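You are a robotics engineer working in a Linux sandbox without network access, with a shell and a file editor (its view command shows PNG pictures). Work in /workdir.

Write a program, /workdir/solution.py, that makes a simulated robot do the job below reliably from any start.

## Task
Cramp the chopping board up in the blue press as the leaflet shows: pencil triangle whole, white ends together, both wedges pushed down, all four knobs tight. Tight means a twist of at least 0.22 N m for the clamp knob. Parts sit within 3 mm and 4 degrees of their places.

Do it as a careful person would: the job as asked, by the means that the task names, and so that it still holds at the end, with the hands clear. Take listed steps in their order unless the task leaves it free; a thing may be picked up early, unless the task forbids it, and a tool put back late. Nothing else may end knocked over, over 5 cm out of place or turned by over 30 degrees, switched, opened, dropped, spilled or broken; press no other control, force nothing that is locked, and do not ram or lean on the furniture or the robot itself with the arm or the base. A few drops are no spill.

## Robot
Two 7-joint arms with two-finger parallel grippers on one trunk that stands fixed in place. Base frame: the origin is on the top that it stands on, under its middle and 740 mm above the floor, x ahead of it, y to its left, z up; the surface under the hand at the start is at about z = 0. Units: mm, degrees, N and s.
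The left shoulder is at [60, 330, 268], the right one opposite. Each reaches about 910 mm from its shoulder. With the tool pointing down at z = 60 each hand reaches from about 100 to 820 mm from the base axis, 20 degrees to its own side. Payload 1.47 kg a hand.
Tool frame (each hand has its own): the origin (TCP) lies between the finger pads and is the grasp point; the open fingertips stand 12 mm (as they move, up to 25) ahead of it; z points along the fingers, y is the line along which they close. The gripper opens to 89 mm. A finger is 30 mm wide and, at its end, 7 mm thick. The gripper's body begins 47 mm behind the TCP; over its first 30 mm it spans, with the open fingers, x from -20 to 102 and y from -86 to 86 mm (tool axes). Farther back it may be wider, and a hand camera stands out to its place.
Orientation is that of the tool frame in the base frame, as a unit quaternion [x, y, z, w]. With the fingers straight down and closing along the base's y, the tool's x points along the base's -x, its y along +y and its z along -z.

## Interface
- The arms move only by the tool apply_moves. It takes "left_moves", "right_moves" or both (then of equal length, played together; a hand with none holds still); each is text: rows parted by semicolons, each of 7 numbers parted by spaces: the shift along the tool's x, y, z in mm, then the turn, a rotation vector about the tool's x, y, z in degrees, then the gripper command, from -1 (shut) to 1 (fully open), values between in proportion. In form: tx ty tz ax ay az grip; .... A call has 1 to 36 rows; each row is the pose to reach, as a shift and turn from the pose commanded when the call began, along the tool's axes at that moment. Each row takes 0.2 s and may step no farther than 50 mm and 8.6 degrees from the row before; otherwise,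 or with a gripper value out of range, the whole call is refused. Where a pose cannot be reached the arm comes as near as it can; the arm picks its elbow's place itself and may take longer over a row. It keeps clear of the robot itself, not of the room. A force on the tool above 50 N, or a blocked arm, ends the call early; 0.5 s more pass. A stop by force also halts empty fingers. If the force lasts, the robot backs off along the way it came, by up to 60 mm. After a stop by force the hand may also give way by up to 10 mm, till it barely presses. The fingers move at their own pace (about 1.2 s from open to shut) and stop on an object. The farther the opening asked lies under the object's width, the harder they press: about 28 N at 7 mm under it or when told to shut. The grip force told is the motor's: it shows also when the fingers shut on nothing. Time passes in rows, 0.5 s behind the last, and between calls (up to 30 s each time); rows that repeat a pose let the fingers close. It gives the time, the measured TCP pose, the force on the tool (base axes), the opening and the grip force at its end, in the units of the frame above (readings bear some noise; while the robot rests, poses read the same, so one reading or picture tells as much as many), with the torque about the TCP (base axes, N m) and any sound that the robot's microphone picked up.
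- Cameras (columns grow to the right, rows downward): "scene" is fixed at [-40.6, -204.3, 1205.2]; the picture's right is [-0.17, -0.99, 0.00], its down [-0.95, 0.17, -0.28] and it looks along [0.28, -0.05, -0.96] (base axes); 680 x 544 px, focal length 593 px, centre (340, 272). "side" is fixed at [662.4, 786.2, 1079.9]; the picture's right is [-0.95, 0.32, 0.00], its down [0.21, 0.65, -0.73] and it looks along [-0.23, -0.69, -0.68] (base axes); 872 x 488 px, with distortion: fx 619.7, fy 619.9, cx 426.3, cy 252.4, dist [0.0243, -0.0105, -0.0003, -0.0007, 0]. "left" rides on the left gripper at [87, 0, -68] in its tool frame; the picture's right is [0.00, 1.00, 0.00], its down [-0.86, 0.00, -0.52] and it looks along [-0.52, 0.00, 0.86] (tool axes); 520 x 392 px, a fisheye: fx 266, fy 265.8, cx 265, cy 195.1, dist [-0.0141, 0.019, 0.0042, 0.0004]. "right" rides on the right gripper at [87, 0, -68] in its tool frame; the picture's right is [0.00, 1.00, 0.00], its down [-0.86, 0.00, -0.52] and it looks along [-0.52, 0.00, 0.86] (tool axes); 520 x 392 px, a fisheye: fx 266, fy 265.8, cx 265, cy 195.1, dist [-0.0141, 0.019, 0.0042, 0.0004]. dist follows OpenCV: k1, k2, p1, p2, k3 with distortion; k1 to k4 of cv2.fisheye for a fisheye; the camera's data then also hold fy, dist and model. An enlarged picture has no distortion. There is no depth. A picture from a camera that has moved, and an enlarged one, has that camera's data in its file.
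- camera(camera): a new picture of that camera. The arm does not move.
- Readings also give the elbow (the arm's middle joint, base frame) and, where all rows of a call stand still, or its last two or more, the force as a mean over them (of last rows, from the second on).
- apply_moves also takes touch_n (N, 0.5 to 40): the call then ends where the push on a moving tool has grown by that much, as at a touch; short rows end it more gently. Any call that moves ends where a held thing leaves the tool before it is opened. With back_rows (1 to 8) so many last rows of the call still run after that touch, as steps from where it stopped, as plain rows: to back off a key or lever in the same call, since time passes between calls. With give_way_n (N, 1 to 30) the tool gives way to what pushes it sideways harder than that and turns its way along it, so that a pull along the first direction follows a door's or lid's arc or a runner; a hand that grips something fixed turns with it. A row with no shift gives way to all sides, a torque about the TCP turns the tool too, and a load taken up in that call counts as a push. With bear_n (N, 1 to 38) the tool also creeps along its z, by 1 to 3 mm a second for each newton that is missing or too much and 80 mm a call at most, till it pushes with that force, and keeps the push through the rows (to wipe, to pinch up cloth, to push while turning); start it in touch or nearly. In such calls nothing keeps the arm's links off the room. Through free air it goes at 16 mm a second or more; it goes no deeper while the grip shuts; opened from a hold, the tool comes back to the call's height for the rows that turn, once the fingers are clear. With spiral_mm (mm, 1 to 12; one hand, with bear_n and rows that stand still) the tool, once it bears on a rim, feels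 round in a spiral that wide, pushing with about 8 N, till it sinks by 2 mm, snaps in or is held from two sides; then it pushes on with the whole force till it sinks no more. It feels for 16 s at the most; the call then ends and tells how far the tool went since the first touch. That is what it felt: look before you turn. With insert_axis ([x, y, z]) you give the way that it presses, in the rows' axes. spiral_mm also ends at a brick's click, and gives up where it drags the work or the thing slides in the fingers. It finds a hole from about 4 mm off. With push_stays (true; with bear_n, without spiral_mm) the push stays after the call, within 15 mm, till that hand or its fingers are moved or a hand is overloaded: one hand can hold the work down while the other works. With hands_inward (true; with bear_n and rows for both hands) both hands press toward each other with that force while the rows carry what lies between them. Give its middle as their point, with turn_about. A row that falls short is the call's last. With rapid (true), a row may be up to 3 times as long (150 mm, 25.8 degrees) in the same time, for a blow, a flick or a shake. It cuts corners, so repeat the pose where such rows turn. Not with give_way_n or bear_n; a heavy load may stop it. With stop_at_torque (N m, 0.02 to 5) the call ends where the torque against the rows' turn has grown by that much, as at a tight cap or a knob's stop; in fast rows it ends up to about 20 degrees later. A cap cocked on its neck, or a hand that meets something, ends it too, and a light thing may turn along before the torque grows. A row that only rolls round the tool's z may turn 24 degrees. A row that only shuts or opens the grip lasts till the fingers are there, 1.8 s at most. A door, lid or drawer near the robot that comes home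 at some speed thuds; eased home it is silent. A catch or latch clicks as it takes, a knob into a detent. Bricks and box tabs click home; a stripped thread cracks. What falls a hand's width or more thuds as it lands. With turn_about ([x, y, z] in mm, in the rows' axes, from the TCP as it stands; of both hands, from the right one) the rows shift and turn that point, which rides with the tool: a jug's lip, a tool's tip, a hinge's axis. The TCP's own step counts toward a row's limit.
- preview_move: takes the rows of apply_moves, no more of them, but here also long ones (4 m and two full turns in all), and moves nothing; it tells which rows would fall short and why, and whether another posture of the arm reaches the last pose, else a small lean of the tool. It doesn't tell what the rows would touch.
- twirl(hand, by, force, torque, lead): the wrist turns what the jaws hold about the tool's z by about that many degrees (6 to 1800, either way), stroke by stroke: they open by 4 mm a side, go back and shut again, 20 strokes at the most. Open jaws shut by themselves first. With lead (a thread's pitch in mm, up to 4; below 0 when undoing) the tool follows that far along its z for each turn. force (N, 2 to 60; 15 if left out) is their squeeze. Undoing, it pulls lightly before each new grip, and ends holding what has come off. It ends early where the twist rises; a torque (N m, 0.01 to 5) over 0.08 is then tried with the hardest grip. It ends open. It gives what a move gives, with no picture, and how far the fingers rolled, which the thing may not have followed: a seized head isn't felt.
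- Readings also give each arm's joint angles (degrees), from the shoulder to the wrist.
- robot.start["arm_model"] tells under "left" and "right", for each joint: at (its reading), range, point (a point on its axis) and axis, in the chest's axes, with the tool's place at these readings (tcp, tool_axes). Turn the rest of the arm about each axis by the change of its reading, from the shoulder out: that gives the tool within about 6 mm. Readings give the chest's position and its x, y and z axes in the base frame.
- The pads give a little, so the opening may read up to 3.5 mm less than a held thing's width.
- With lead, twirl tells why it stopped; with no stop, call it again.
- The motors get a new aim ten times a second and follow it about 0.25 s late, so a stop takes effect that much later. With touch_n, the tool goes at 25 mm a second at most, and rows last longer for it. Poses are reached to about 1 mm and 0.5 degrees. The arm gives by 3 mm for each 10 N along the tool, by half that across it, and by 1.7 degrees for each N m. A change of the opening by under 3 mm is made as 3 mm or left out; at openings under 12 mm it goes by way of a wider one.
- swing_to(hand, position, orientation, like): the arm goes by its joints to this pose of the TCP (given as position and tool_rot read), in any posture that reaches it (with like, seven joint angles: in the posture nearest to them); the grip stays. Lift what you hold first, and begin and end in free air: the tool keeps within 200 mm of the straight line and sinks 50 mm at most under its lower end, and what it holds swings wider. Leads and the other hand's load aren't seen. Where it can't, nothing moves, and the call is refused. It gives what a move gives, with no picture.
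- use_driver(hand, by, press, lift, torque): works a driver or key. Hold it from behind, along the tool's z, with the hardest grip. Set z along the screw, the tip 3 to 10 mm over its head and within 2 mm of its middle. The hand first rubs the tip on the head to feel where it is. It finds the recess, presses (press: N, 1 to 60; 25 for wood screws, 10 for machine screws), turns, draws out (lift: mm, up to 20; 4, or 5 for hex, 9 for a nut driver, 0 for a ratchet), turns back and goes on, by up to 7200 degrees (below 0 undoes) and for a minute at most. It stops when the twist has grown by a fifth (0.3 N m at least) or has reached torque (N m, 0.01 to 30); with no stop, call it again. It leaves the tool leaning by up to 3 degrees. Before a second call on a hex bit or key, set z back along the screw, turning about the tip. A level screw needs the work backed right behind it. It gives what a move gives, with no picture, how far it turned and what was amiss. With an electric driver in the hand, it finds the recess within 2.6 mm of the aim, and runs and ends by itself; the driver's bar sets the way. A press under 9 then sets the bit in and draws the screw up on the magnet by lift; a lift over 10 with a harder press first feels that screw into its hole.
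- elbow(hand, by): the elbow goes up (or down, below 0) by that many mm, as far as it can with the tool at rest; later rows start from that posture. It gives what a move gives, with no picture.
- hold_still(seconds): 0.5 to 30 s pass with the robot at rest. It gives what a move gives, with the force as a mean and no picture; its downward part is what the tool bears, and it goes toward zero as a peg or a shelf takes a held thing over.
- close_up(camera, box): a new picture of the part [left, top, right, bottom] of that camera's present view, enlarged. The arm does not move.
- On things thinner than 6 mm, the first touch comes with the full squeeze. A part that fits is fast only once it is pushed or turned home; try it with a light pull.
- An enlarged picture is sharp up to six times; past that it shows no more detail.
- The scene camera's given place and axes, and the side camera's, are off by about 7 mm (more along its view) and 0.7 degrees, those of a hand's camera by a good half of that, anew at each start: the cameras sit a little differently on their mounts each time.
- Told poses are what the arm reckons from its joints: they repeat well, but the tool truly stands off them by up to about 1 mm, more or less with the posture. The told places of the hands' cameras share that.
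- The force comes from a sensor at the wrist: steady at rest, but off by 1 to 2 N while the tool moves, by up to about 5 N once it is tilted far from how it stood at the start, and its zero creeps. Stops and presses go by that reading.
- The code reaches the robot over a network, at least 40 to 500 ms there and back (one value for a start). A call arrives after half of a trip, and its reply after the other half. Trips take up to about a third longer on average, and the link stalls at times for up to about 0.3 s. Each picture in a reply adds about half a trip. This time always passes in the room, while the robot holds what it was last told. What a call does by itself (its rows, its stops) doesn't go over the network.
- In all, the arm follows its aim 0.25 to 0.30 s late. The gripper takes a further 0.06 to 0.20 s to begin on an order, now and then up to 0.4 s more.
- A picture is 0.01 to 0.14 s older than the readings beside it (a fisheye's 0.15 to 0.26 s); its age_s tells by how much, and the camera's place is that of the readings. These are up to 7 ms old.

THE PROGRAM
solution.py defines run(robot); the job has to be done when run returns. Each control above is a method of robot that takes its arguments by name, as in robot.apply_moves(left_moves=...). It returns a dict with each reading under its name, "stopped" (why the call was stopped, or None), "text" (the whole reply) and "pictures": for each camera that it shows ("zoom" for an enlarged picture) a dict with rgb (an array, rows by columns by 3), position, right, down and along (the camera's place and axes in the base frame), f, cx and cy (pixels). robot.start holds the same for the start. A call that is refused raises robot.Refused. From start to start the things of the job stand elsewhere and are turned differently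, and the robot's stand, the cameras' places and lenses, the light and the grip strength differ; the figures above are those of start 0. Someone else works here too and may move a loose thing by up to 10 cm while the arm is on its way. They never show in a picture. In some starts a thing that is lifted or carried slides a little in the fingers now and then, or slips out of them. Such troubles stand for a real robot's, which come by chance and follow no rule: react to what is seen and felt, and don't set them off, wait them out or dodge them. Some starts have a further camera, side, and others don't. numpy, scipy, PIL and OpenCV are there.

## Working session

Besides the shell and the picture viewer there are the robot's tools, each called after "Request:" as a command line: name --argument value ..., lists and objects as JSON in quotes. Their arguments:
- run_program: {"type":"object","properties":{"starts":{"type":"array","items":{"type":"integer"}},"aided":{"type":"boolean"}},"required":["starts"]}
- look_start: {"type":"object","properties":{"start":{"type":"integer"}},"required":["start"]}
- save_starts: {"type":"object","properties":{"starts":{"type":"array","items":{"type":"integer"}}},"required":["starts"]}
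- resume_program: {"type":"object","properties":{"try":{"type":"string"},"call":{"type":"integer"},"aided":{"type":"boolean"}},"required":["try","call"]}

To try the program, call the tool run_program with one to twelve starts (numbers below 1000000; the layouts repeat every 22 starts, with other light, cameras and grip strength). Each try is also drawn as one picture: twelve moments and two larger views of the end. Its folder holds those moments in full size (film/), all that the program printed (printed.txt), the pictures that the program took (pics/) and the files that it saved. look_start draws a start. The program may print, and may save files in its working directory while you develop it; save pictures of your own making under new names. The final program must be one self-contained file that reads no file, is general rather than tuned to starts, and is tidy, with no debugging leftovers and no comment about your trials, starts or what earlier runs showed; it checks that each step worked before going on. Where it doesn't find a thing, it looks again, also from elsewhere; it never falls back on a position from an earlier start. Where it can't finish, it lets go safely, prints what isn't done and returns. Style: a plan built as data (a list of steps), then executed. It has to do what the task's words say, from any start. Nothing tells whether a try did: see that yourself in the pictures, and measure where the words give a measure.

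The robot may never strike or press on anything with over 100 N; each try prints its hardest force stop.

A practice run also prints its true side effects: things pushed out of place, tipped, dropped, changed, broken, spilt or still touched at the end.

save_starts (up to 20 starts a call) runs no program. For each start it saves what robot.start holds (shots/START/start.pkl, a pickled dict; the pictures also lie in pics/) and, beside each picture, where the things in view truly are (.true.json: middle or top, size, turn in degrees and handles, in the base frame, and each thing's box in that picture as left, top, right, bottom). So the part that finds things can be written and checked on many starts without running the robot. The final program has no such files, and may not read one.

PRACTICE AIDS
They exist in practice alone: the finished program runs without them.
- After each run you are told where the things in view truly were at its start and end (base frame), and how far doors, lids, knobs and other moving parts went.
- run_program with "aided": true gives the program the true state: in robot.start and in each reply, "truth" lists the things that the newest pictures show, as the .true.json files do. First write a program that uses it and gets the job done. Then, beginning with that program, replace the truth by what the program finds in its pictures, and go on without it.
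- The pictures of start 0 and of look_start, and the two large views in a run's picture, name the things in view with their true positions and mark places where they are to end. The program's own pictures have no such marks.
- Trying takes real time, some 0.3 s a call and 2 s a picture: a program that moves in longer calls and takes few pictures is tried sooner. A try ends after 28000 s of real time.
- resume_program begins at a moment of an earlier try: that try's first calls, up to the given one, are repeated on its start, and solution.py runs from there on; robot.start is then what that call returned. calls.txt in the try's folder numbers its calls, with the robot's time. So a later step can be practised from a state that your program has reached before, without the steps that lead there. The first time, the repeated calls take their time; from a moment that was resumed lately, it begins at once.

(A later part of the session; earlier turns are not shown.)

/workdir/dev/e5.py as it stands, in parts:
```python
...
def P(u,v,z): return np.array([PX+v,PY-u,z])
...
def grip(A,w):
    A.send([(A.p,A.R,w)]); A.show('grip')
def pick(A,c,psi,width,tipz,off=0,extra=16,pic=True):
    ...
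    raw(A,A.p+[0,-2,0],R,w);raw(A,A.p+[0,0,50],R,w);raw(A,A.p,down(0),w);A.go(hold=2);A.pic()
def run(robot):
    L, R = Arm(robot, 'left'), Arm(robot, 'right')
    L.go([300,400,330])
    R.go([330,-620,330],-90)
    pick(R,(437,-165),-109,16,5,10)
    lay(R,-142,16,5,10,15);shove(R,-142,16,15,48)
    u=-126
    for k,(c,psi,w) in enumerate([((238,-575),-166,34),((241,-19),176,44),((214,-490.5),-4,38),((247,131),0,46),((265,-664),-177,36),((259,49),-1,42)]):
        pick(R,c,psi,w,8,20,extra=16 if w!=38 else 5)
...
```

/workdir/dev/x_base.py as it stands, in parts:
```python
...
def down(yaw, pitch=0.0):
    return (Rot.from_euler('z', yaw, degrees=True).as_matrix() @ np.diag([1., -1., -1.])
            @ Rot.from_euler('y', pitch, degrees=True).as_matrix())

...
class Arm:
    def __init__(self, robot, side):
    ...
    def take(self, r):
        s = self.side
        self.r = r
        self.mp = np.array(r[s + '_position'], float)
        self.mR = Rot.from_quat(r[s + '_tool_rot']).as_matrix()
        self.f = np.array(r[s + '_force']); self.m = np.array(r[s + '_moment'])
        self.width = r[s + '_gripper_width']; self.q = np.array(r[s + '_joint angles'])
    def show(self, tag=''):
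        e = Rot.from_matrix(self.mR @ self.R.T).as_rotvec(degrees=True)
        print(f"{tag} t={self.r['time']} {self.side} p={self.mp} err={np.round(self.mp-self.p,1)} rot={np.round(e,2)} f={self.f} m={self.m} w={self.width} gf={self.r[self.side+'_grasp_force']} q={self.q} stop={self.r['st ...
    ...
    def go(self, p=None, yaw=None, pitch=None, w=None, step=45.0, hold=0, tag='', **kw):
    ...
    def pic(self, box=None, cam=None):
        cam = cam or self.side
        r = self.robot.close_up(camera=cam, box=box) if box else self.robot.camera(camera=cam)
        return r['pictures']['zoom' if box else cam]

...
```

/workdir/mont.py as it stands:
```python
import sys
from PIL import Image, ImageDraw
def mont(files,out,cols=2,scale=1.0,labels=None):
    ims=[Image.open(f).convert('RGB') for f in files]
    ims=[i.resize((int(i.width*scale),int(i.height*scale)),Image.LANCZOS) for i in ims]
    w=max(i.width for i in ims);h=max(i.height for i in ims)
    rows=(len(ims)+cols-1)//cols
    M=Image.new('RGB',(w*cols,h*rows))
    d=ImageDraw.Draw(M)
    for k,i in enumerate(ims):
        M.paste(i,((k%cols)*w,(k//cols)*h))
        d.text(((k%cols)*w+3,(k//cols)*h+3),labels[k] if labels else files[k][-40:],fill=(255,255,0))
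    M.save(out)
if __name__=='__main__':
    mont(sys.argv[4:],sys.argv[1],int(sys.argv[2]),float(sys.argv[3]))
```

View /workdir/v/m.png

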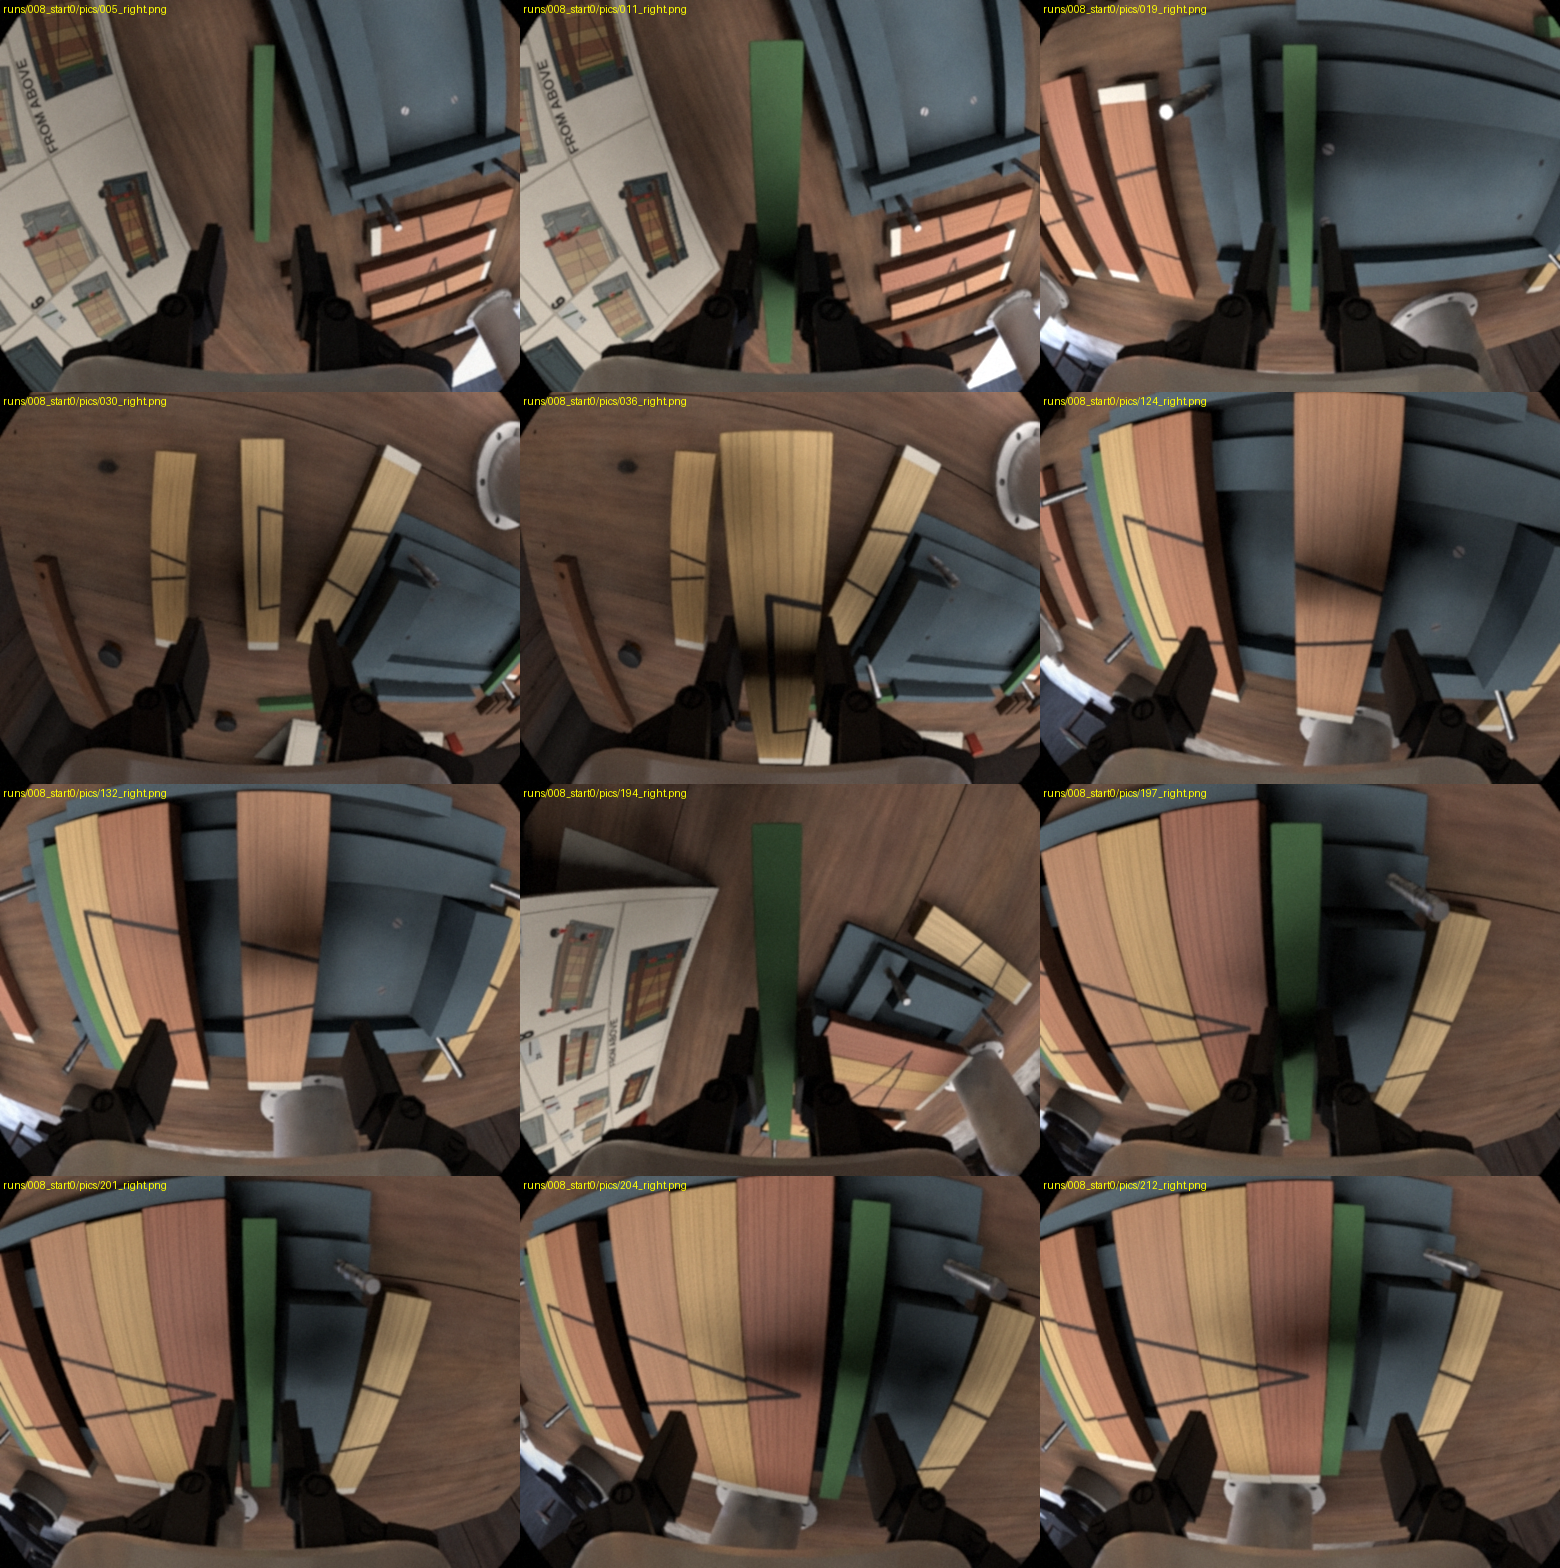

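Request:
run_program --starts '[0]'

```text
start 0: the program ran to its end; ended at 322 s after 235 calls; force stops 0; side effects: none; picture: runs/009_start0/film.png
truly, at the start (base frame, mm): marked stave middle [238.0, -575.0, 10.0], turned 104.0 degrees; marked stave middle [241.0, -19.0, 10.0], turned 86.0 degrees; marked stave middle [214.0, -490.0, 10.0], turned -94.0 degrees; marked stave middle [247.0, 131.0, 10.0], turned -90.0 degrees; marked stave middle [265.0, -664.0, 10.0], turned 93.0 degrees; marked stave middle [259.0, 49.0, 10.0], turned -91.0 degrees; green packing strip middle [437.0, -165.0, 9.0], turned -19.0 degrees; clamping bar middle [297.0, 191.0, 11.0], turned -2.0 degrees; red wedge middle [589.0, 13.0, 30.0], turned 21.0 degrees; green packing strip middle [441.0, -428.0, 9.0], turned 19.0 degrees; clamping bar middle [485.0, -821.0, 11.0], turned -174.0 degrees; red wedge middle [327.0, 264.0, 30.0], turned -160.0 degrees; clamp knob middle [425.0, -747.0, 15.0], turned 9.0 degrees; clamp knob middle [531.0, -565.0, 15.0], turned 93.0 degrees; clamp knob middle [556.0, -679.0, 15.0], turned -150.0 degrees; clamp knob middle [426.0, 126.0, 15.0], turned -119.0 degrees
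truly, at the end (base frame, mm): marked stave middle [239.0, -578.0, 10.0], turned 103.0 degrees; marked stave middle [261.0, -181.0, 40.0], turned -91.0 degrees; marked stave middle [261.0, -222.0, 40.0], turned -91.0 degrees; marked stave middle [266.0, -264.0, 40.0], turned -91.0 degrees; marked stave middle [265.0, -305.0, 40.0], turned -91.0 degrees; marked stave middle [264.0, -344.0, 40.0], turned -91.0 degrees; green packing strip middle [264.0, -136.0, 39.0], turned 90.0 degrees; clamping bar middle [297.0, 191.0, 11.0], turned -2.0 degrees; red wedge middle [287.0, -362.0, 57.0], turned -84.0 degrees; green packing strip middle [263.0, -373.0, 39.0], turned 89.0 degrees; clamping bar middle [485.0, -821.0, 11.0], turned -174.0 degrees; red wedge middle [224.0, -391.0, 41.0], turned 89.0 degrees; clamp knob middle [425.0, -747.0, 15.0], turned 9.0 degrees; clamp knob middle [531.0, -565.0, 15.0], turned 93.0 degrees; clamp knob middle [556.0, -679.0, 15.0], turned -150.0 degrees; clamp knob middle [426.0, 126.0, 15.0], turned -119.0 degrees
```

```bash
cd /workdir; grep -v '^$' runs/009_start0/printed.txt | grep -v 'joints allow' | sed -e 's/pics=.*//' -e 's/ rot=[^f]*f=/ f=/' -e 's/q=\[[^]]*\]//' | cut -c1-170 > /tmp/a.txt; sed -n 19,30p /tmp/a.txt; echo ...; tail -45 /tmp/a.txt; ls runs/009_start0/pics | grep png | tail -14 | tr '\n' ' '; grep -v '^$' runs/008_start0/printed.txt | grep -v 'joints allow' | sed -e 's/pics=.*//' -e 's/ rot=[^f]*f=/ f=/' -e 's/q=\[[^]]*\]//' | cut -c1-170 | sed -n 19,25p
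```

```text
 t=33.4 right p=[ 264.2 -161.3  122.9] err=[-0.1 -0.3  0. ] f=[-0.4  0.4  0. ] m=[-0.06 -0.06  0.  ] w=0.0 gf=22.0  stop=None 
 t=39.5 right p=[ 218.4 -579.8  169.9] err=[-0.2  0.  -0.1] f=[0.2 0.2 0.1] m=[-0.02  0.03  0.  ] w=49.3 gf=0.1  stop=None 
 t=40.9 right p=[ 218.1 -580.4   57.3] err=[-0.5 -0.6 -0.5] f=[-0.1  0.   0.4] m=[ 0.   -0.03  0.  ] w=49.3 gf=0.1  stop=None 
 t=42.5 right p=[ 218.4 -579.8   32.5] err=[-0.2  0.  -0.3] f=[0.1 0.3 0.2] m=[-0.04  0.01  0.  ] w=49.3 gf=0.1  stop=None 
grip t=43.9 right p=[ 218.3 -579.5   32.5] err=[-0.3  0.3 -0.3] f=[-0.3  0.2  0.2] m=[-0.04  0.06 -0.01] w=33.9 gf=27.6  stop=None 
 t=45.4 right p=[ 218.3 -580.2  167.6] err=[-0.3 -0.4 -2.4] f=[-0.5  0.   0.2] m=[-0.01 -0.08  0.01] w=0.0 gf=20.2  stop=stopped in row 5 (right hand): the held thing lef
 t=50.9 right p=[ 281.8 -175.2  169.1] err=[-2.   0.8 -0.9] f=[-0.4  0.   0.3] m=[ 0.   -0.07  0.  ] w=0.0 gf=21.0  stop=None 
 t=52.5 right p=[ 282.1 -175.6   69.6] err=[-1.7  0.4 -1.2] f=[-0.3  0.   0.2] m=[ 0.   -0.05  0.  ] w=0.0 gf=20.8 q=[-1.000e-01 -2.680e+01  4.180e+01  1.669e+02  2.900e+
  1.460e+01] stop=None 
 t=53.7 right p=[ 281.8 -176.    57.3] err=[-2.   0.  -1.5] f=[-0.1  0.4  0.2] m=[-0.06 -0.02  0.01] w=0.0 gf=20.5  stop=None 
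grip t=55.1 right p=[ 281.9 -176.4   57.2] err=[-1.9 -0.4 -1.6] f=[ 0.2 -1.6  0.6] m=[-0.11 -0.03 -0.01] w=36.5 gf=0.0  stop=None 
 t=56.5 right p=[ 281.6 -175.9  108.9] err=[-2.2  0.1 -1.1] f=[-0.3  0.4  0.2] m=[-0.06 -0.05  0.  ] w=36.8 gf=0.0  stop=None 
...
shove1 end u 1.8179650712224884
raw t=237.8 right p=[ 265.2 -368.6   69.5] err=[-1.   0.1 -0.3] f=[ 0.8 -0.8  2.9] m=[-0.08 -0.03  0.03] w=80.0 gf=0.8  stop=None 
raw t=239.0 right p=[ 265.1 -368.2  119.4] err=[-1.1  0.5 -0.4] f=[ 0.1 -0.1  0.3] m=[0. 0. 0.] w=79.7 gf=0.1  stop=None 
raw t=240.0 right p=[ 265.4 -368.   119.1] err=[-0.8  0.7 -0.7] f=[-0.7 -0.2  0.4] m=[ 0.03 -0.11  0.  ] w=79.7 gf=0.1  stop=None 
 t=241.2 right p=[ 265.3 -368.   119. ] err=[-0.9  0.7 -0.8] f=[-0.3 -0.3  0.1] m=[ 0.03 -0.06 -0.01] w=79.7 gf=0.1  stop=None 
 t=243.3 right p=[ 262.5 -270.   249. ] err=[-2.3  1.  -1. ] f=[-0.4 -0.1  0.5] m=[ 0.01 -0.05  0.  ] w=79.7 gf=0.1  stop=None 
 t=244.7 right p=[ 262.9 -270.4  249.1] err=[-1.9  0.6 -0.9] f=[-0.2 -0.3  0.2] m=[ 0.04 -0.04  0.  ] w=79.7 gf=0.0  stop=None 
 t=247.9 right p=[585.7  14.9 168.4] err=[-3.3  1.9 -1.6] f=[-0.4 -0.1  0. ] m=[ 0.   -0.07  0.  ] w=45.4 gf=0.2  stop=None 
 t=249.0 right p=[586.4  15.   91. ] err=[-2.6  2.  -1.1] f=[-0.5  0.   0.1] m=[ 0.02 -0.09  0.  ] w=45.4 gf=0.1  stop=None 
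 t=250.6 right p=[585.6  14.7  65.5] err=[-3.4  1.7 -1.6] f=[-0.3  0.1  0.3] m=[-0.01 -0.06  0.  ] w=45.4 gf=0.1  stop=None 
grip t=252.0 right p=[585.5  14.5  65.1] err=[-3.5  1.5 -2. ] f=[-0.3 -0.2  0.5] m=[ 0.05 -0.03  0.  ] w=30.1 gf=27.5  stop=None 
 t=253.6 right p=[585.5  15.2 169.2] err=[-3.5  2.2 -0.8] f=[-0.5 -0.3 -0.1] m=[ 0.05 -0.08 -0.01] w=30.1 gf=28.4  stop=None 
 t=257.1 right p=[ 296.7 -370.1  219. ] err=[-2.1  0.9 -1. ] f=[ 0.3  0.2 -0.1] m=[-0.04  0.05  0.  ] w=30.1 gf=27.3  stop=None 
 t=258.9 right p=[ 297.  -413.1  128.3] err=[-1.8  1.  -0.6] f=[-0.2  0.1 -0.4] m=[-0.01 -0.03 -0.01] w=30.1 gf=27.5  stop=None 
 t=260.9 right p=[ 297.3 -412.6  113.4] err=[-1.5 -1.8 24.5] f=[-0.5  0.3  1. ] m=[-0.07  0.   -0.01] w=30.1 gf=28.4  stop=stopped in row 6 (right hand): the force on the
grip t=262.3 right p=[ 297.4 -412.6  113.3] err=[ 0.1  0.  -0.1] f=[-0.3  0.1  0.1] m=[-0.02 -0.05  0.  ] w=44.2 gf=0.1  stop=None 
 t=263.7 right p=[ 297.6 -418.1  183.1] err=[ 0.3  0.3 -0.1] f=[-0.3  0.  -0.3] m=[ 0.   -0.05 -0.01] w=44.2 gf=0.1  stop=None 
 t=264.6 right p=[ 297.5 -417.8  183. ] err=[ 0.2  0.6 -0.2] f=[-0.5  0.1  0. ] m=[-0.01 -0.08  0.  ] w=44.2 gf=0.0  stop=None 
 t=269.0 right p=[324.5 264.8 167.7] err=[-2.5  0.8 -2.3] f=[-0.4  0.   0.3] m=[ 0.   -0.06 -0.01] w=47.4 gf=0.0  stop=None 
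 t=270.1 right p=[324.2 265.1  90.9] err=[-2.8  1.1 -1.2] f=[-0.4  0.1  0.3] m=[-0.01 -0.06 -0.01] w=47.4 gf=0.1  stop=None 
 t=271.7 right p=[324.5 264.4  65. ] err=[-2.5  0.4 -2.1] f=[-0.2 -0.1  0.2] m=[ 0.01 -0.04  0.  ] w=47.4 gf=0.0  stop=None 
grip t=273.1 right p=[324.8 264.3  64.8] err=[-2.2  0.3 -2.3] f=[-0.3  0.3  0.3] m=[-0.04 -0.05  0.  ] w=30.1 gf=27.8  stop=None 
 t=274.7 right p=[324.4 264.8 167.7] err=[-2.6  0.8 -2.3] f=[-0.1  0.1 -0.3] m=[-0.02 -0.03  0.  ] w=30.1 gf=27.8  stop=None 
 t=278.4 right p=[ 230.4 -370.3  219.5] err=[-0.4  0.7 -0.5] f=[-0.2  0.2 -0.4] m=[-0.03 -0.04 -0.01] w=30.1 gf=27.6  stop=None 
 t=280.2 right p=[ 230.6 -414.2  128.8] err=[-0.2 -0.1 -0.1] f=[0.  0.2 0. ] m=[-0.03  0.    0.  ] w=30.1 gf=27.8  stop=None 
 t=282.2 right p=[ 231.3 -413.1  115.2] err=[ 0.5 -2.3 26.3] f=[-0.5 -0.1  0.4] m=[ 0.05 -0.03 -0.01] w=30.1 gf=28.1  stop=stopped in row 6 (right hand): the force on the
grip t=283.5 right p=[ 231.3 -413.1  115.2] err=[0. 0. 0.] f=[-0.2 -0.2  0.2] m=[ 0.04 -0.03  0.  ] w=44.2 gf=0.2  stop=None 
 t=284.9 right p=[ 230.8 -418.6  185.1] err=[-0.5  0.3  0.1] f=[-0.2  0.1 -0.4] m=[-0.01 -0.04 -0.01] w=44.2 gf=0.1  stop=None 
 t=286.6 right p=[ 298.5 -408.7  139.8] err=[-0.3  1.3 -0.2] f=[-0.3 -0.1  0.1] m=[ 0.01 -0.06  0.  ] w=0.0 gf=19.0  stop=None 
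 t=289.2 right p=[ 298.2 -410.    89.7] err=[-0.6  0.  -0.3] f=[0.1 0.  0.3] m=[0.   0.01 0.  ] w=0.0 gf=19.1  stop=None 
 t=292.9 right p=[ 299.2 -410.    72.4] err=[  0.4   0.  -17.6] f=[-13.    3.9  30. ] m=[-0.01  0.29 -0.03] w=0.0 gf=18.7  stop=None 
 t=293.8 right p=[ 297.8 -409.8   92.5] err=[-1.4  0.2 -9.9] f=[-0.4  0.  -0.1] m=[ 0.   -0.07  0.  ] w=0.0 gf=19.3  stop=None 
 t=295.4 right p=[ 229.9 -409.6  129.9] err=[ -0.9   0.4 -10.1] f=[-0.2 -0.3 -0.2] m=[ 0.03 -0.03 -0.01] w=0.0 gf=19.5  stop=None 
 t=298.4 right p=[ 230.6 -410.3   81. ] err=[-0.2 -0.3 -9. ] f=[-0.8 -1.2  2.1] m=[ 0.01 -0.03 -0.02] w=0.0 gf=19.4  stop=None 
 t=302.0 right p=[ 230.5 -410.3   72.4] err=[ -0.3  -0.3 -17.6] f=[-12.8   8.   30.1] m=[ 0.06  0.19 -0.06] w=0.0 gf=19.1  stop=None 
 t=302.8 right p=[ 229.5 -411.1   93. ] err=[-1.  -0.8 -9.4] f=[-0.6 -3.4 -0.7] m=[-0.12 -0.06 -0.03] w=0.0 gf=19.0  stop=None 
 t=304.4 right p=[ 298.6 -409.2  131.1] err=[-0.2  0.8 -8.9] f=[-0.4  0.   0.2] m=[ 0.   -0.07 -0.01] w=0.0 gf=18.7  stop=None 
 t=307.0 right p=[ 298.8 -409.2   81.5] err=[ 0.   0.8 -8.5] f=[-0.3  0.1  0.5] m=[-0.02 -0.05 -0.01] w=0.0 gf=19.5  stop=None 
 t=310.6 right p=[ 298.8 -410.    72.2] err=[  0.    0.  -17.8] f=[-12.3   4.5  28.7] m=[ 0.01  0.25 -0.02] w=0.0 gf=19.0  stop=None 
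 t=311.4 right p=[ 298.  -409.3   92.7] err=[-0.8  0.7 -9.5] f=[-0.4 -0.2  0.1] m=[ 0.02 -0.08 -0.01] w=0.0 gf=19.6  stop=None 
 t=313.0 right p=[ 230.1 -409.6  130.4] err=[-0.7  0.4 -9.6] f=[-0.1  0.2  0. ] m=[-0.03 -0.03  0.  ] w=0.0 gf=19.4  stop=None 
 t=315.9 right p=[ 230.3 -410.1   82.5] err=[-0.5 -0.1 -7.5] f=[0.  0.1 0. ] m=[-0.02 -0.01 -0.01] w=0.0 gf=19.0  stop=stopped in row 7 (right hand): the force on the too
 t=319.5 right p=[ 231.5 -410.7   72.3] err=[  1.2  -0.6 -10.2] f=[-9.9  5.2 28.9] m=[-0.01  0.21  0.01] w=0.0 gf=19.3  stop=None 
 t=320.3 right p=[ 230.1 -409.8   93.1] err=[-1.4  0.9 -9.2] f=[0.  0.1 0. ] m=[-0.03 -0.02 -0.01] w=0.0 gf=18.9  stop=None 
 t=322.3 right p=[ 262.7 -309.3  190.8] err=[-2.1  1.7 -9.2] f=[0.  0.1 0. ] m=[-0.02 -0.01 -0.01] w=89.0 gf=0.0  stop=None 
214_right.png 217_right.png 223_right.png 226_right.png 227_zoom.png 229_right.png 232_right.png 236_right.png 241_right.png 244_right.png 245_zoom.png 247_right.png 251_right.png 271_right.png  t=39.4 right p=[ 218.1 -579.8  169.5] err=[-0.5  0.  -0.5] f=[-0.1  0.1  0.2] m=[-0.02 -0.01  0.  ] w=49.3 gf=0.1  stop=None 
 t=40.7 right p=[ 218.3 -580.1   58.1] err=[-0.3 -0.3  0.3] f=[-0.2  0.1  0.4] m=[-0.04 -0.03  0.  ] w=49.3 gf=0.1  stop=None 
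 t=42.3 right p=[ 218.7 -579.8   32.2] err=[ 0.1  0.  -0.6] f=[-0.1  0.1  0.3] m=[-0.02 -0.03  0.01] w=49.3 gf=0.1  stop=None 
grip t=43.7 right p=[ 218.5 -579.7   32.3] err=[-0.1  0.1 -0.5] f=[-0.6  0.8  1.9] m=[-0.1   0.24 -0.07] w=33.9 gf=27.6  stop=None 
 t=45.5 right p=[ 218.1 -579.5  169.6] err=[-0.5  0.3 -0.4] f=[-0.2  0.2 -1.3] m=[-0.03 -0.02  0.  ] w=33.9 gf=28.0  stop=None 
 t=51.0 right p=[ 283.7 -175.4  170. ] err=[-0.1  0.6  0. ] f=[-0.1  0.  -0.7] m=[-0.01 -0.05  0.  ] w=33.9 gf=28.2  stop=None 
 t=52.6 right p=[ 283.1 -176.5   70.9] err=[-0.7 -0.5  0.1] f=[ 0.   0.3 -0.7] m=[-0.05 -0.03  0.  ] w=33.9 gf=27.8  stop=None 
```

```bash
cd /workdir
python3 - <<'EOF'
s=open('/workdir/dev/e5.py').read()
s=s[:s.index('def run(')]+'''
def fix(A):
    A.R=down(A.yaw)
def run(robot):
    L, R = Arm(robot, 'left'), Arm(robot, 'right')
    R.go([300,-620,300],-60)
    L.go([300,300,300],-90)
    pick(L,(297,191),-2,28,8)
    L.go(P(0,-75,170),-90);L.go(P(0,-75,123),hold=3);L.pic()
    L.go(P(0,-75,90),touch_n=3,step=4);L.pic()
    r=L.go(hold=2,bear_n=8,spiral_mm=6);L.pic()
    grip(L,40);L.go(L.p+[0,0,100],hold=2);L.pic();L.go([300,300,300],-90)
    pick(R,(485,-821),6,28,8)
    R.go(P(0,75,170),-90);R.go(P(0,75,123),hold=3);R.pic()
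    R.go(P(0,75,90),touch_n=3,step=4);R.pic()
    r=R.go(hold=2,bear_n=8,spiral_mm=6);R.pic()
    grip(R,40);R.go(R.p+[0,0,100],hold=2);R.pic()
    for c,(u,v) in zip([(425,-747),(531,-565)],[(172,75),(172,-75)]):
        pick(R,c,-45,35,17)
        R.pic([165,130,365,330])
        R.go(P(u,v,170),-90);R.go(P(u,v,82+17+24.7+6),hold=3);R.pic()
        R.go(P(u,v,82+17+24.7-10),touch_n=3,step=3)
        R.go(hold=2,bear_n=8,spiral_mm=4);R.pic()
        for k in range(3):
            r=robot.twirl(hand='right',by=1800,force=15,torque=0.3,lead=1.25);R.take(r);R.show('twirl');print(r['text'].split('chest axes')[-1][:900]);print([l for l in r['text'].split('\\n') if not l.startswith(('left_', 'right_', 'chest', 'time'))], [k for k in r])
            R.pic()
            if r['stopped']: break
        R.__init__(type('X',(),dict(start=r))(),'right');R.robot=robot;R.w=50
        R.go(R.p+[0,0,60],hold=2);R.pic()
    print('\\n'*3000)
'''
open('/workdir/dev/e6.py','w').write(s)
EOF
cat dev/x_base.py dev/e6.py > solution.py; tail -3 runs/009_start0/calls.txt | cut -c1-150
```

```text
233 320.3 s apply_moves
234 322.3 s apply_moves
235 322.4 s camera
```

Request:
resume_program --try "009_start0" --call 235

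```text
start 0: the program ran to its end; ended at 539 s after 73 calls; force stops 0; side effects: none; picture: runs/010_start0/film.png
truly, at the start (base frame, mm): marked stave middle [238.0, -575.0, 10.0], turned 104.0 degrees; marked stave middle [241.0, -19.0, 10.0], turned 86.0 degrees; marked stave middle [214.0, -490.0, 10.0], turned -94.0 degrees; marked stave middle [247.0, 131.0, 10.0], turned -90.0 degrees; marked stave middle [265.0, -664.0, 10.0], turned 93.0 degrees; marked stave middle [259.0, 49.0, 10.0], turned -91.0 degrees; green packing strip middle [437.0, -165.0, 9.0], turned -19.0 degrees; clamping bar middle [297.0, 191.0, 11.0], turned -2.0 degrees; red wedge middle [589.0, 13.0, 30.0], turned 21.0 degrees; green packing strip middle [441.0, -428.0, 9.0], turned 19.0 degrees; clamping bar middle [485.0, -821.0, 11.0], turned -174.0 degrees; red wedge middle [327.0, 264.0, 30.0], turned -160.0 degrees; clamp knob middle [425.0, -747.0, 15.0], turned 9.0 degrees; clamp knob middle [531.0, -565.0, 15.0], turned 93.0 degrees; clamp knob middle [556.0, -679.0, 15.0], turned -150.0 degrees; clamp knob middle [426.0, 126.0, 15.0], turned -119.0 degrees
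truly, at the end (base frame, mm): marked stave middle [239.0, -578.0, 10.0], turned 103.0 degrees; marked stave middle [261.0, -181.0, 40.0], turned -90.0 degrees; marked stave middle [261.0, -222.0, 40.0], turned -90.0 degrees; marked stave middle [266.0, -264.0, 40.0], turned -90.0 degrees; marked stave middle [265.0, -305.0, 40.0], turned -90.0 degrees; marked stave middle [264.0, -344.0, 40.0], turned -90.0 degrees; green packing strip middle [264.0, -136.0, 39.0], turned 90.0 degrees; clamping bar middle [191.0, -271.0, 61.0], turned -90.0 degrees; red wedge middle [287.0, -362.0, 57.0], turned -84.0 degrees; green packing strip middle [263.0, -373.0, 39.0], turned 89.0 degrees; clamping bar middle [340.0, -269.0, 61.0], turned 90.0 degrees; red wedge middle [224.0, -391.0, 41.0], turned 89.0 degrees; clamp knob middle [480.0, -436.0, 15.0], turned -10.0 degrees; clamp knob middle [190.0, -442.0, 93.0], turned 100.0 degrees; clamp knob middle [556.0, -679.0, 15.0], turned -150.0 degrees; clamp knob middle [426.0, 126.0, 15.0], turned -119.0 degrees
```

```bash
cd /workdir && grep -v '^$' runs/010_start0/printed.txt | sed -e 's/pics=.*//' -e "s/\[\"[a-z]* joints allow[^\"]*\",\?//" | grep -v '^ *\]$' | grep -v '^left_\|^right_' | sed -e 's/q=\[[^]]*\]//' | cut -c1-330 | tail -n +4 | head -90; ls runs/010_start0/pics | grep png | tr '\n' ' '
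```

```text
 t=332.5 left p=[297.4 190.5  58.1] err=[ 0.4 -0.5 -0.1] rot=[0.12 0.11 0.05] f=[-0.4 -0.1  0.2] m=[ 0.   -0.04  0.01] w=43.5 gf=0.1  stop=None 
 t=334.3 left p=[297.3 190.2  33.4] err=[ 0.3 -0.8  0.2] rot=[ 0.11 -0.12  0.05] f=[ 0.1  0.4 -0.3] m=[-0.07  0.03  0.02] w=43.5 gf=0.0  stop=None 
grip t=336.2 left p=[297.2 190.3  33.4] err=[ 0.2 -0.7  0.2] rot=[ 0.11 -0.12  0.05] f=[0.2 0.4 0. ] m=[-0.07 -0.14  0.01] w=28.2 gf=27.9  stop=None 
 t=338.0 left p=[296.8 190.9 170.1] err=[-0.2 -0.1  0.1] rot=[ 0.11 -0.12  0.05] f=[ 0.1  0.4 -1.7] m=[-0.07  0.03  0.01] w=28.2 gf=27.8  stop=None 
 t=341.7 left p=[ 189.9 -270.4  170.2] err=[0.1 0.6 0.2] rot=[0.16 0.   0.08] f=[ 0.2  0.6 -1.9] m=[-0.09  0.04  0.01] w=28.2 gf=27.9  stop=None 
 t=344.1 left p=[ 190.  -270.6  123.1] err=[0.2 0.4 0.1] rot=[0.16 0.   0.08] f=[ 0.4  0.4 -1.5] m=[-0.06  0.07  0.02] w=28.2 gf=27.6  stop=None 
 t=346.6 left p=[ 190.4 -271.4   89.5] err=[ 0.6 -0.4 -0.5] rot=[ 0.16  0.   -0.  ] f=[-0.3  0.2 -1.9] m=[-0.05  0.01 -0.02] w=28.2 gf=28.2  stop=None 
 t=364.3 left p=[ 190.7 -271.7   81.3] err=[ 0.9 -0.7 -8.7] rot=[-0.41  0.08 -0.  ] f=[-1.  6.  8.] m=[-0.06  0.02 -0.06] w=28.2 gf=27.9  stop=None 
     'the left tool went since the first touch: [0.2, 0.1, -1.7]']
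grip t=365.9 left p=[ 190.5 -271.7   81.2] err=[-0.2  0.  -0.1] rot=[-0.41  0.08  0.16] f=[ 0.   0.2 -0.2] m=[-0.03  0.02  0.01] w=40.3 gf=0.1  stop=None 
 t=367.5 left p=[ 190.5 -271.7  177.2] err=[-0.2  0.  -4.1] rot=[-0.41  0.08 -0.  ] f=[-0.1  0.  -0.2] m=[-0.01  0.    0.01] w=40.3 gf=0.1  stop=None 
 t=371.2 left p=[298.6 300.6 291.9] err=[-1.4  0.6 -8.1] rot=[-0.57 -0.08 -0.08] f=[ 0.   0.2 -0.4] m=[-0.04  0.    0.01] w=40.3 gf=0.0  stop=None 
 t=374.2 right p=[ 487.2 -820.5  169.5] err=[ 2.2  0.5 -0.5] rot=[ 0.11  0.01 -0.04] f=[-0.2  0.   0.2] m=[ 0.   -0.04 -0.01] w=44.5 gf=0.0  stop=None 
 t=375.6 right p=[ 486.5 -820.4   57.3] err=[ 1.5  0.6 -0.9] rot=[ 0.11  0.12 -0.04] f=[-0.4  0.   0.1] m=[-0.01 -0.06 -0.01] w=44.5 gf=0.0  stop=None 
 t=377.2 right p=[ 486.8 -820.4   32.8] err=[ 1.8  0.6 -0.4] rot=[ 0.11  0.12 -0.04] f=[-0.1 -0.1  0. ] m=[ 0.   -0.03 -0.01] w=44.5 gf=0.1  stop=None 
grip t=378.6 right p=[ 486.8 -820.5   32.9] err=[ 1.8  0.5 -0.3] rot=[ 0.11  0.01 -0.04] f=[ 0.  -0.7  0.4] m=[ 0.02 -0.04 -0.04] w=28.2 gf=27.5  stop=None 
 t=380.4 right p=[ 486.9 -820.4  169.7] err=[ 1.9  0.6 -0.3] rot=[ 0.11  0.01 -0.04] f=[ 0.2 -0.1 -1.4] m=[0.01 0.02 0.  ] w=28.2 gf=28.5  stop=None 
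 t=383.9 right p=[ 339.7 -271.   170.3] err=[-0.1  0.   0.3] rot=[ 0.08 -0.24  0.32] f=[-0.5 -0.3 -1.3] m=[ 0.04 -0.08 -0.02] w=28.2 gf=27.6  stop=None 
 t=385.6 right p=[ 339.6 -270.7  123.3] err=[-0.2  0.3  0.3] rot=[ 0.16 -0.16  0.4 ] f=[-0.2 -0.1 -1.5] m=[ 0.01 -0.04 -0.01] w=28.2 gf=28.2  stop=None 
 t=388.1 right p=[ 340.1 -270.8   90.1] err=[0.3 0.2 0.1] rot=[ 0.08 -0.08  0.32] f=[-0.4  0.2 -1.5] m=[-0.04 -0.07 -0.01] w=28.2 gf=27.6  stop=None 
 t=405.8 right p=[ 339.8 -273.6   80.8] err=[ 0.  -2.6 -9.2] rot=[0.65 0.   0.65] f=[-2.6  4.2 12.7] m=[ 0.05  0.05 -0.55] w=28.2 gf=27.5  stop=None 
     'the right tool went since the first touch: [-0.7, -2.9, -2.3]']
grip t=408.0 right p=[ 339.7 -273.6   80.7] err=[-0.1  0.  -0.1] rot=[0.65 0.   0.65] f=[-0.2  0.   0.3] m=[-0.01 -0.04  0.  ] w=40.3 gf=0.1  stop=None 
 t=409.6 right p=[ 339.3 -275.6  175.6] err=[-0.5 -2.  -5.2] rot=[0.08 0.08 1.62] f=[-0.4 -0.1  0.2] m=[ 0.01 -0.06 -0.01] w=40.3 gf=0.1  stop=None 
 t=413.2 right p=[ 438.4 -745.7  162.6] err=[13.4  1.3 -7.4] rot=[0.13 0.32 1.57] f=[-0.2  0.1  0.3] m=[-0.02 -0.04 -0.01] w=51.2 gf=0.0  stop=None 
 t=414.7 right p=[ 438.2 -744.9   58.6] err=[13.2  2.1 -8.1] rot=[0.18 0.42 1.57] f=[-0.1  0.1  0.3] m=[-0.03 -0.02 -0.01] w=51.2 gf=0.0  stop=None 
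 t=416.2 right p=[ 438.3 -745.6   48.6] err=[13.3  1.4  6.9] rot=[0.18 0.42 1.57] f=[-0.1 -0.3  0.6] m=[ 0.04 -0.02 -0.01] w=51.2 gf=0.0  stop=stopped in row 3 (right hand): the force on the tool changed by as much as was asked; the commanded pose now lies on the row's line, as far along as the tool got 
     "stopped in row 3 (right hand): the force on the tool changed by as much as was asked; the commanded pose now lies on the row's line, as far along as the tool got"]
grip t=417.8 right p=[ 438.4 -745.7   49.8] err=[ 0.1 -0.1  1.2] rot=[0.18 0.42 1.57] f=[-0.1 -0.4  1.7] m=[ 0.02 -0.02 -0.01] w=15.4 gf=28.1  stop=None 
 t=419.4 right p=[ 425.5 -747.3  170.7] err=[ 0.5 -0.3  0.7] rot=[0.18 0.42 1.57] f=[-0.1  0.2 -0.2] m=[-0.04 -0.03 -0.02] w=14.7 gf=27.7  stop=None 
 t=421.8 right p=[ 330.4 -446.7  172.1] err=[-9.4 -3.7  2.1] rot=[0.32 0.32 1.78] f=[-0.4 -0.1  0.2] m=[ 0.   -0.08 -0.01] w=14.7 gf=28.0  stop=None 
 t=423.2 right p=[ 331.  -446.1  132.1] err=[-8.8 -3.1  2.4] rot=[0.41 0.41 1.94] f=[-0.1  0.   0.2] m=[-0.02 -0.02 -0.01] w=14.7 gf=28.3  stop=None 
 t=425.1 right p=[ 331.  -446.3  122. ] err=[-8.8 -3.3  8.3] rot=[0.41 0.41 1.94] f=[-0.1  0.   1.2] m=[ 0.01 -0.02 -0.01] w=14.7 gf=28.1  stop=stopped in row 6 (right hand): the force on the tool changed by as much as was asked; the commanded pose now lies on the row's line, as far along as the tool got 
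     "stopped in row 6 (right hand): the force on the tool changed by as much as was asked; the commanded pose now lies on the row's line, as far along as the tool got"]
 t=429.8 right p=[ 331.1 -449.1  113.9] err=[ 0.1 -2.8 -8.1] rot=[2.03 0.24 2.59] f=[-0.5  0.   1. ] m=[ 0.02 -0.04 -0.01] w=14.7 gf=28.0  stop=stopped in row 3 (right hand): it sank and bears again, or is held from two sides; the commanded pose is now the measured one 
     'the right tool went since the first touch: [-0.5, -2.2, -7.1]', 'stopped in row 3 (right hand): it sank and bears again, or is held from two sides; the commanded pose is now the measured one']
twirl t=448.8 right p=[ 334.6 -442.5  111.7] err=[ 3.5  6.6 -2.2] rot=[ 0.91 -0.91 93.2 ] f=[-0.4  0.2 -0.2] m=[-0.03 -0.07 -0.01] w=0.0 gf=22.5  stop=the grip shut on nothing 
: [[1.0, 0.0, 0.0], [0.0, 1.0, 0.0], [0.0, 0.0, 1.0]]
fingers rolled: 90.0
strokes: 2
stopped: the grip shut on nothing
['fingers rolled: 90.0', 'strokes: 2', 'stopped: the grip shut on nothing'] ['stopped', 'text', 'time', 'left_position', 'left_tool_rot', 'left_force', 'left_mean force', 'left_moment', 'left_gripper_width', 'left_grasp_force', 'left_joint angles', 'left_elbow', 'right_position', 'right_tool_rot', 'right_force', 'right_mean forc
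 t=450.3 right p=[ 334.7 -442.   171.4] err=[ 0.1  0.5 -0.3] rot=[-0.01  0.34  0.11] f=[-0.3  0.1 -0.1] m=[-0.02 -0.05 -0.01] w=50.6 gf=0.1  stop=None 
 t=453.0 right p=[ 531.3 -564.6  169.9] err=[ 0.3  0.4 -0.1] rot=[-0.02  0.26  0.08] f=[-0.3  0.2  0. ] m=[-0.02 -0.05 -0.01] w=50.6 gf=0.1  stop=None 
 t=454.5 right p=[ 530.6 -564.1   65.4] err=[-0.4  0.9 -1.3] rot=[-0.06  0.15  0.08] f=[-0.3  0.   0.1] m=[-0.01 -0.05 -0.01] w=50.6 gf=0.0  stop=None 
 t=456.1 right p=[ 530.5 -564.4   41.3] err=[-0.5  0.6 -0.4] rot=[-0.06  0.15  0.08] f=[-0.3  0.2  0.1] m=[-0.03 -0.05  0.  ] w=50.6 gf=0.2  stop=None 
grip t=457.5 right p=[ 530.7 -564.7   41.5] err=[-0.3  0.3 -0.2] rot=[-0.11  0.04  0.08] f=[-0.3 -0.2  0.5] m=[ 0.03 -0.07 -0.01] w=34.9 gf=28.1  stop=None 
 t=459.1 right p=[ 530.7 -564.2  169.6] err=[-0.3  0.8 -0.4] rot=[-0.17  0.19  0.08] f=[-0.1  0.  -0.2] m=[ 0.   -0.02 -0.01] w=34.9 gf=27.9  stop=None 
 t=461.8 right p=[ 189.6 -442.8  169.2] err=[-0.2  0.2 -0.8] rot=[-0.    0.16 -0.  ] f=[0.  0.1 0.1] m=[-0.01  0.   -0.01] w=34.9 gf=28.1  stop=None 
 t=463.2 right p=[ 189.8 -442.   129.2] err=[ 0.   1.  -0.5] rot=[-0.    0.16  0.16] f=[-0.3  0.2 -0.1] m=[-0.03 -0.05 -0.01] w=34.9 gf=28.0  stop=None 
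 t=464.9 right p=[ 190.1 -441.8  121. ] err=[0.3 1.2 7.3] rot=[0.08 0.24 0.16] f=[-0.1 -0.1  0.6] m=[ 0.03 -0.04  0.  ] w=34.9 gf=27.9  stop=stopped in row 5 (right hand): the force on the tool changed by as much as was asked; the commanded pose now lies on the row's line, as far along as the tool got 
     "stopped in row 5 (right hand): the force on the tool changed by as much as was asked; the commanded pose now lies on the row's line, as far along as the tool got"]
 t=481.9 right p=[ 189.6 -441.6  118.5] err=[-0.5  0.2 -2.5] rot=[-0.4  -1.05 -0.89] f=[-0.6 -3.4  5.6] m=[ 0.06 -0.01  0.02] w=34.9 gf=27.4  stop=None 
     'the right tool went since the first touch: [-0.4, 0.3, -2.5]']
twirl t=537.7 right p=[ 189.8 -441.6  117.4] err=[ 0.2  0.  -1.1] rot=[  -0.29   -1.24 -110.84] f=[0.2 0.7 0.8] m=[ 0.05 -0.02  0.01] w=34.6 gf=27.5  stop=the arm has no room for the strokes 
: [[1.0, 0.0, 0.0], [0.0, 1.0, 0.0], [0.0, 0.0, 1.0]]
fingers rolled: 309.0
strokes: 8
stopped: the arm has no room for the strokes
['fingers rolled: 309.0', 'strokes: 8', 'stopped: the arm has no room for the strokes'] ['stopped', 'text', 'time', 'left_position', 'left_tool_rot', 'left_force', 'left_moment', 'left_gripper_width', 'left_grasp_force', 'left_joint angles', 'left_elbow', 'right_position', 'right_tool_rot', 'right_force', 'right_moment', 'right_
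 t=538.8 right p=[ 189.4 -441.6  155.8] err=[ -0.4   0.  -21.6] rot=[ 0.    0.   -0.03] f=[-0.2 -0.5  0.5] m=[ 0.06 -0.04 -0.01] w=50.6 gf=0.0  stop=None 
272_right.png 276_left.png 282_left.png 285_left.png 287_left.png 290_left.png 293_left.png 296_right.png 301_right.png 305_right.png 307_right.png 310_right.png 313_right.png 315_right.png 320_right.png 321_zoom.png 324_right.png 328_right.png 330_right.png 332_right.png 335_right.png 340_right.png 341_zoom.png 344_right.png 348_right.png 351_right.png 353_right.png 
```

```bash
cd /workdir && python3 mont.py v/m.png 3 1.0 runs/010_start0/pics/{276_left,285_left,293_left,305_right,315_right,335_right,340_right,344_right,353_right,341_zoom}.png runs/005_start0/pics/131_zoom.png runs/005_start0/pics/127_zoom.png
```

```text
(no output)
```

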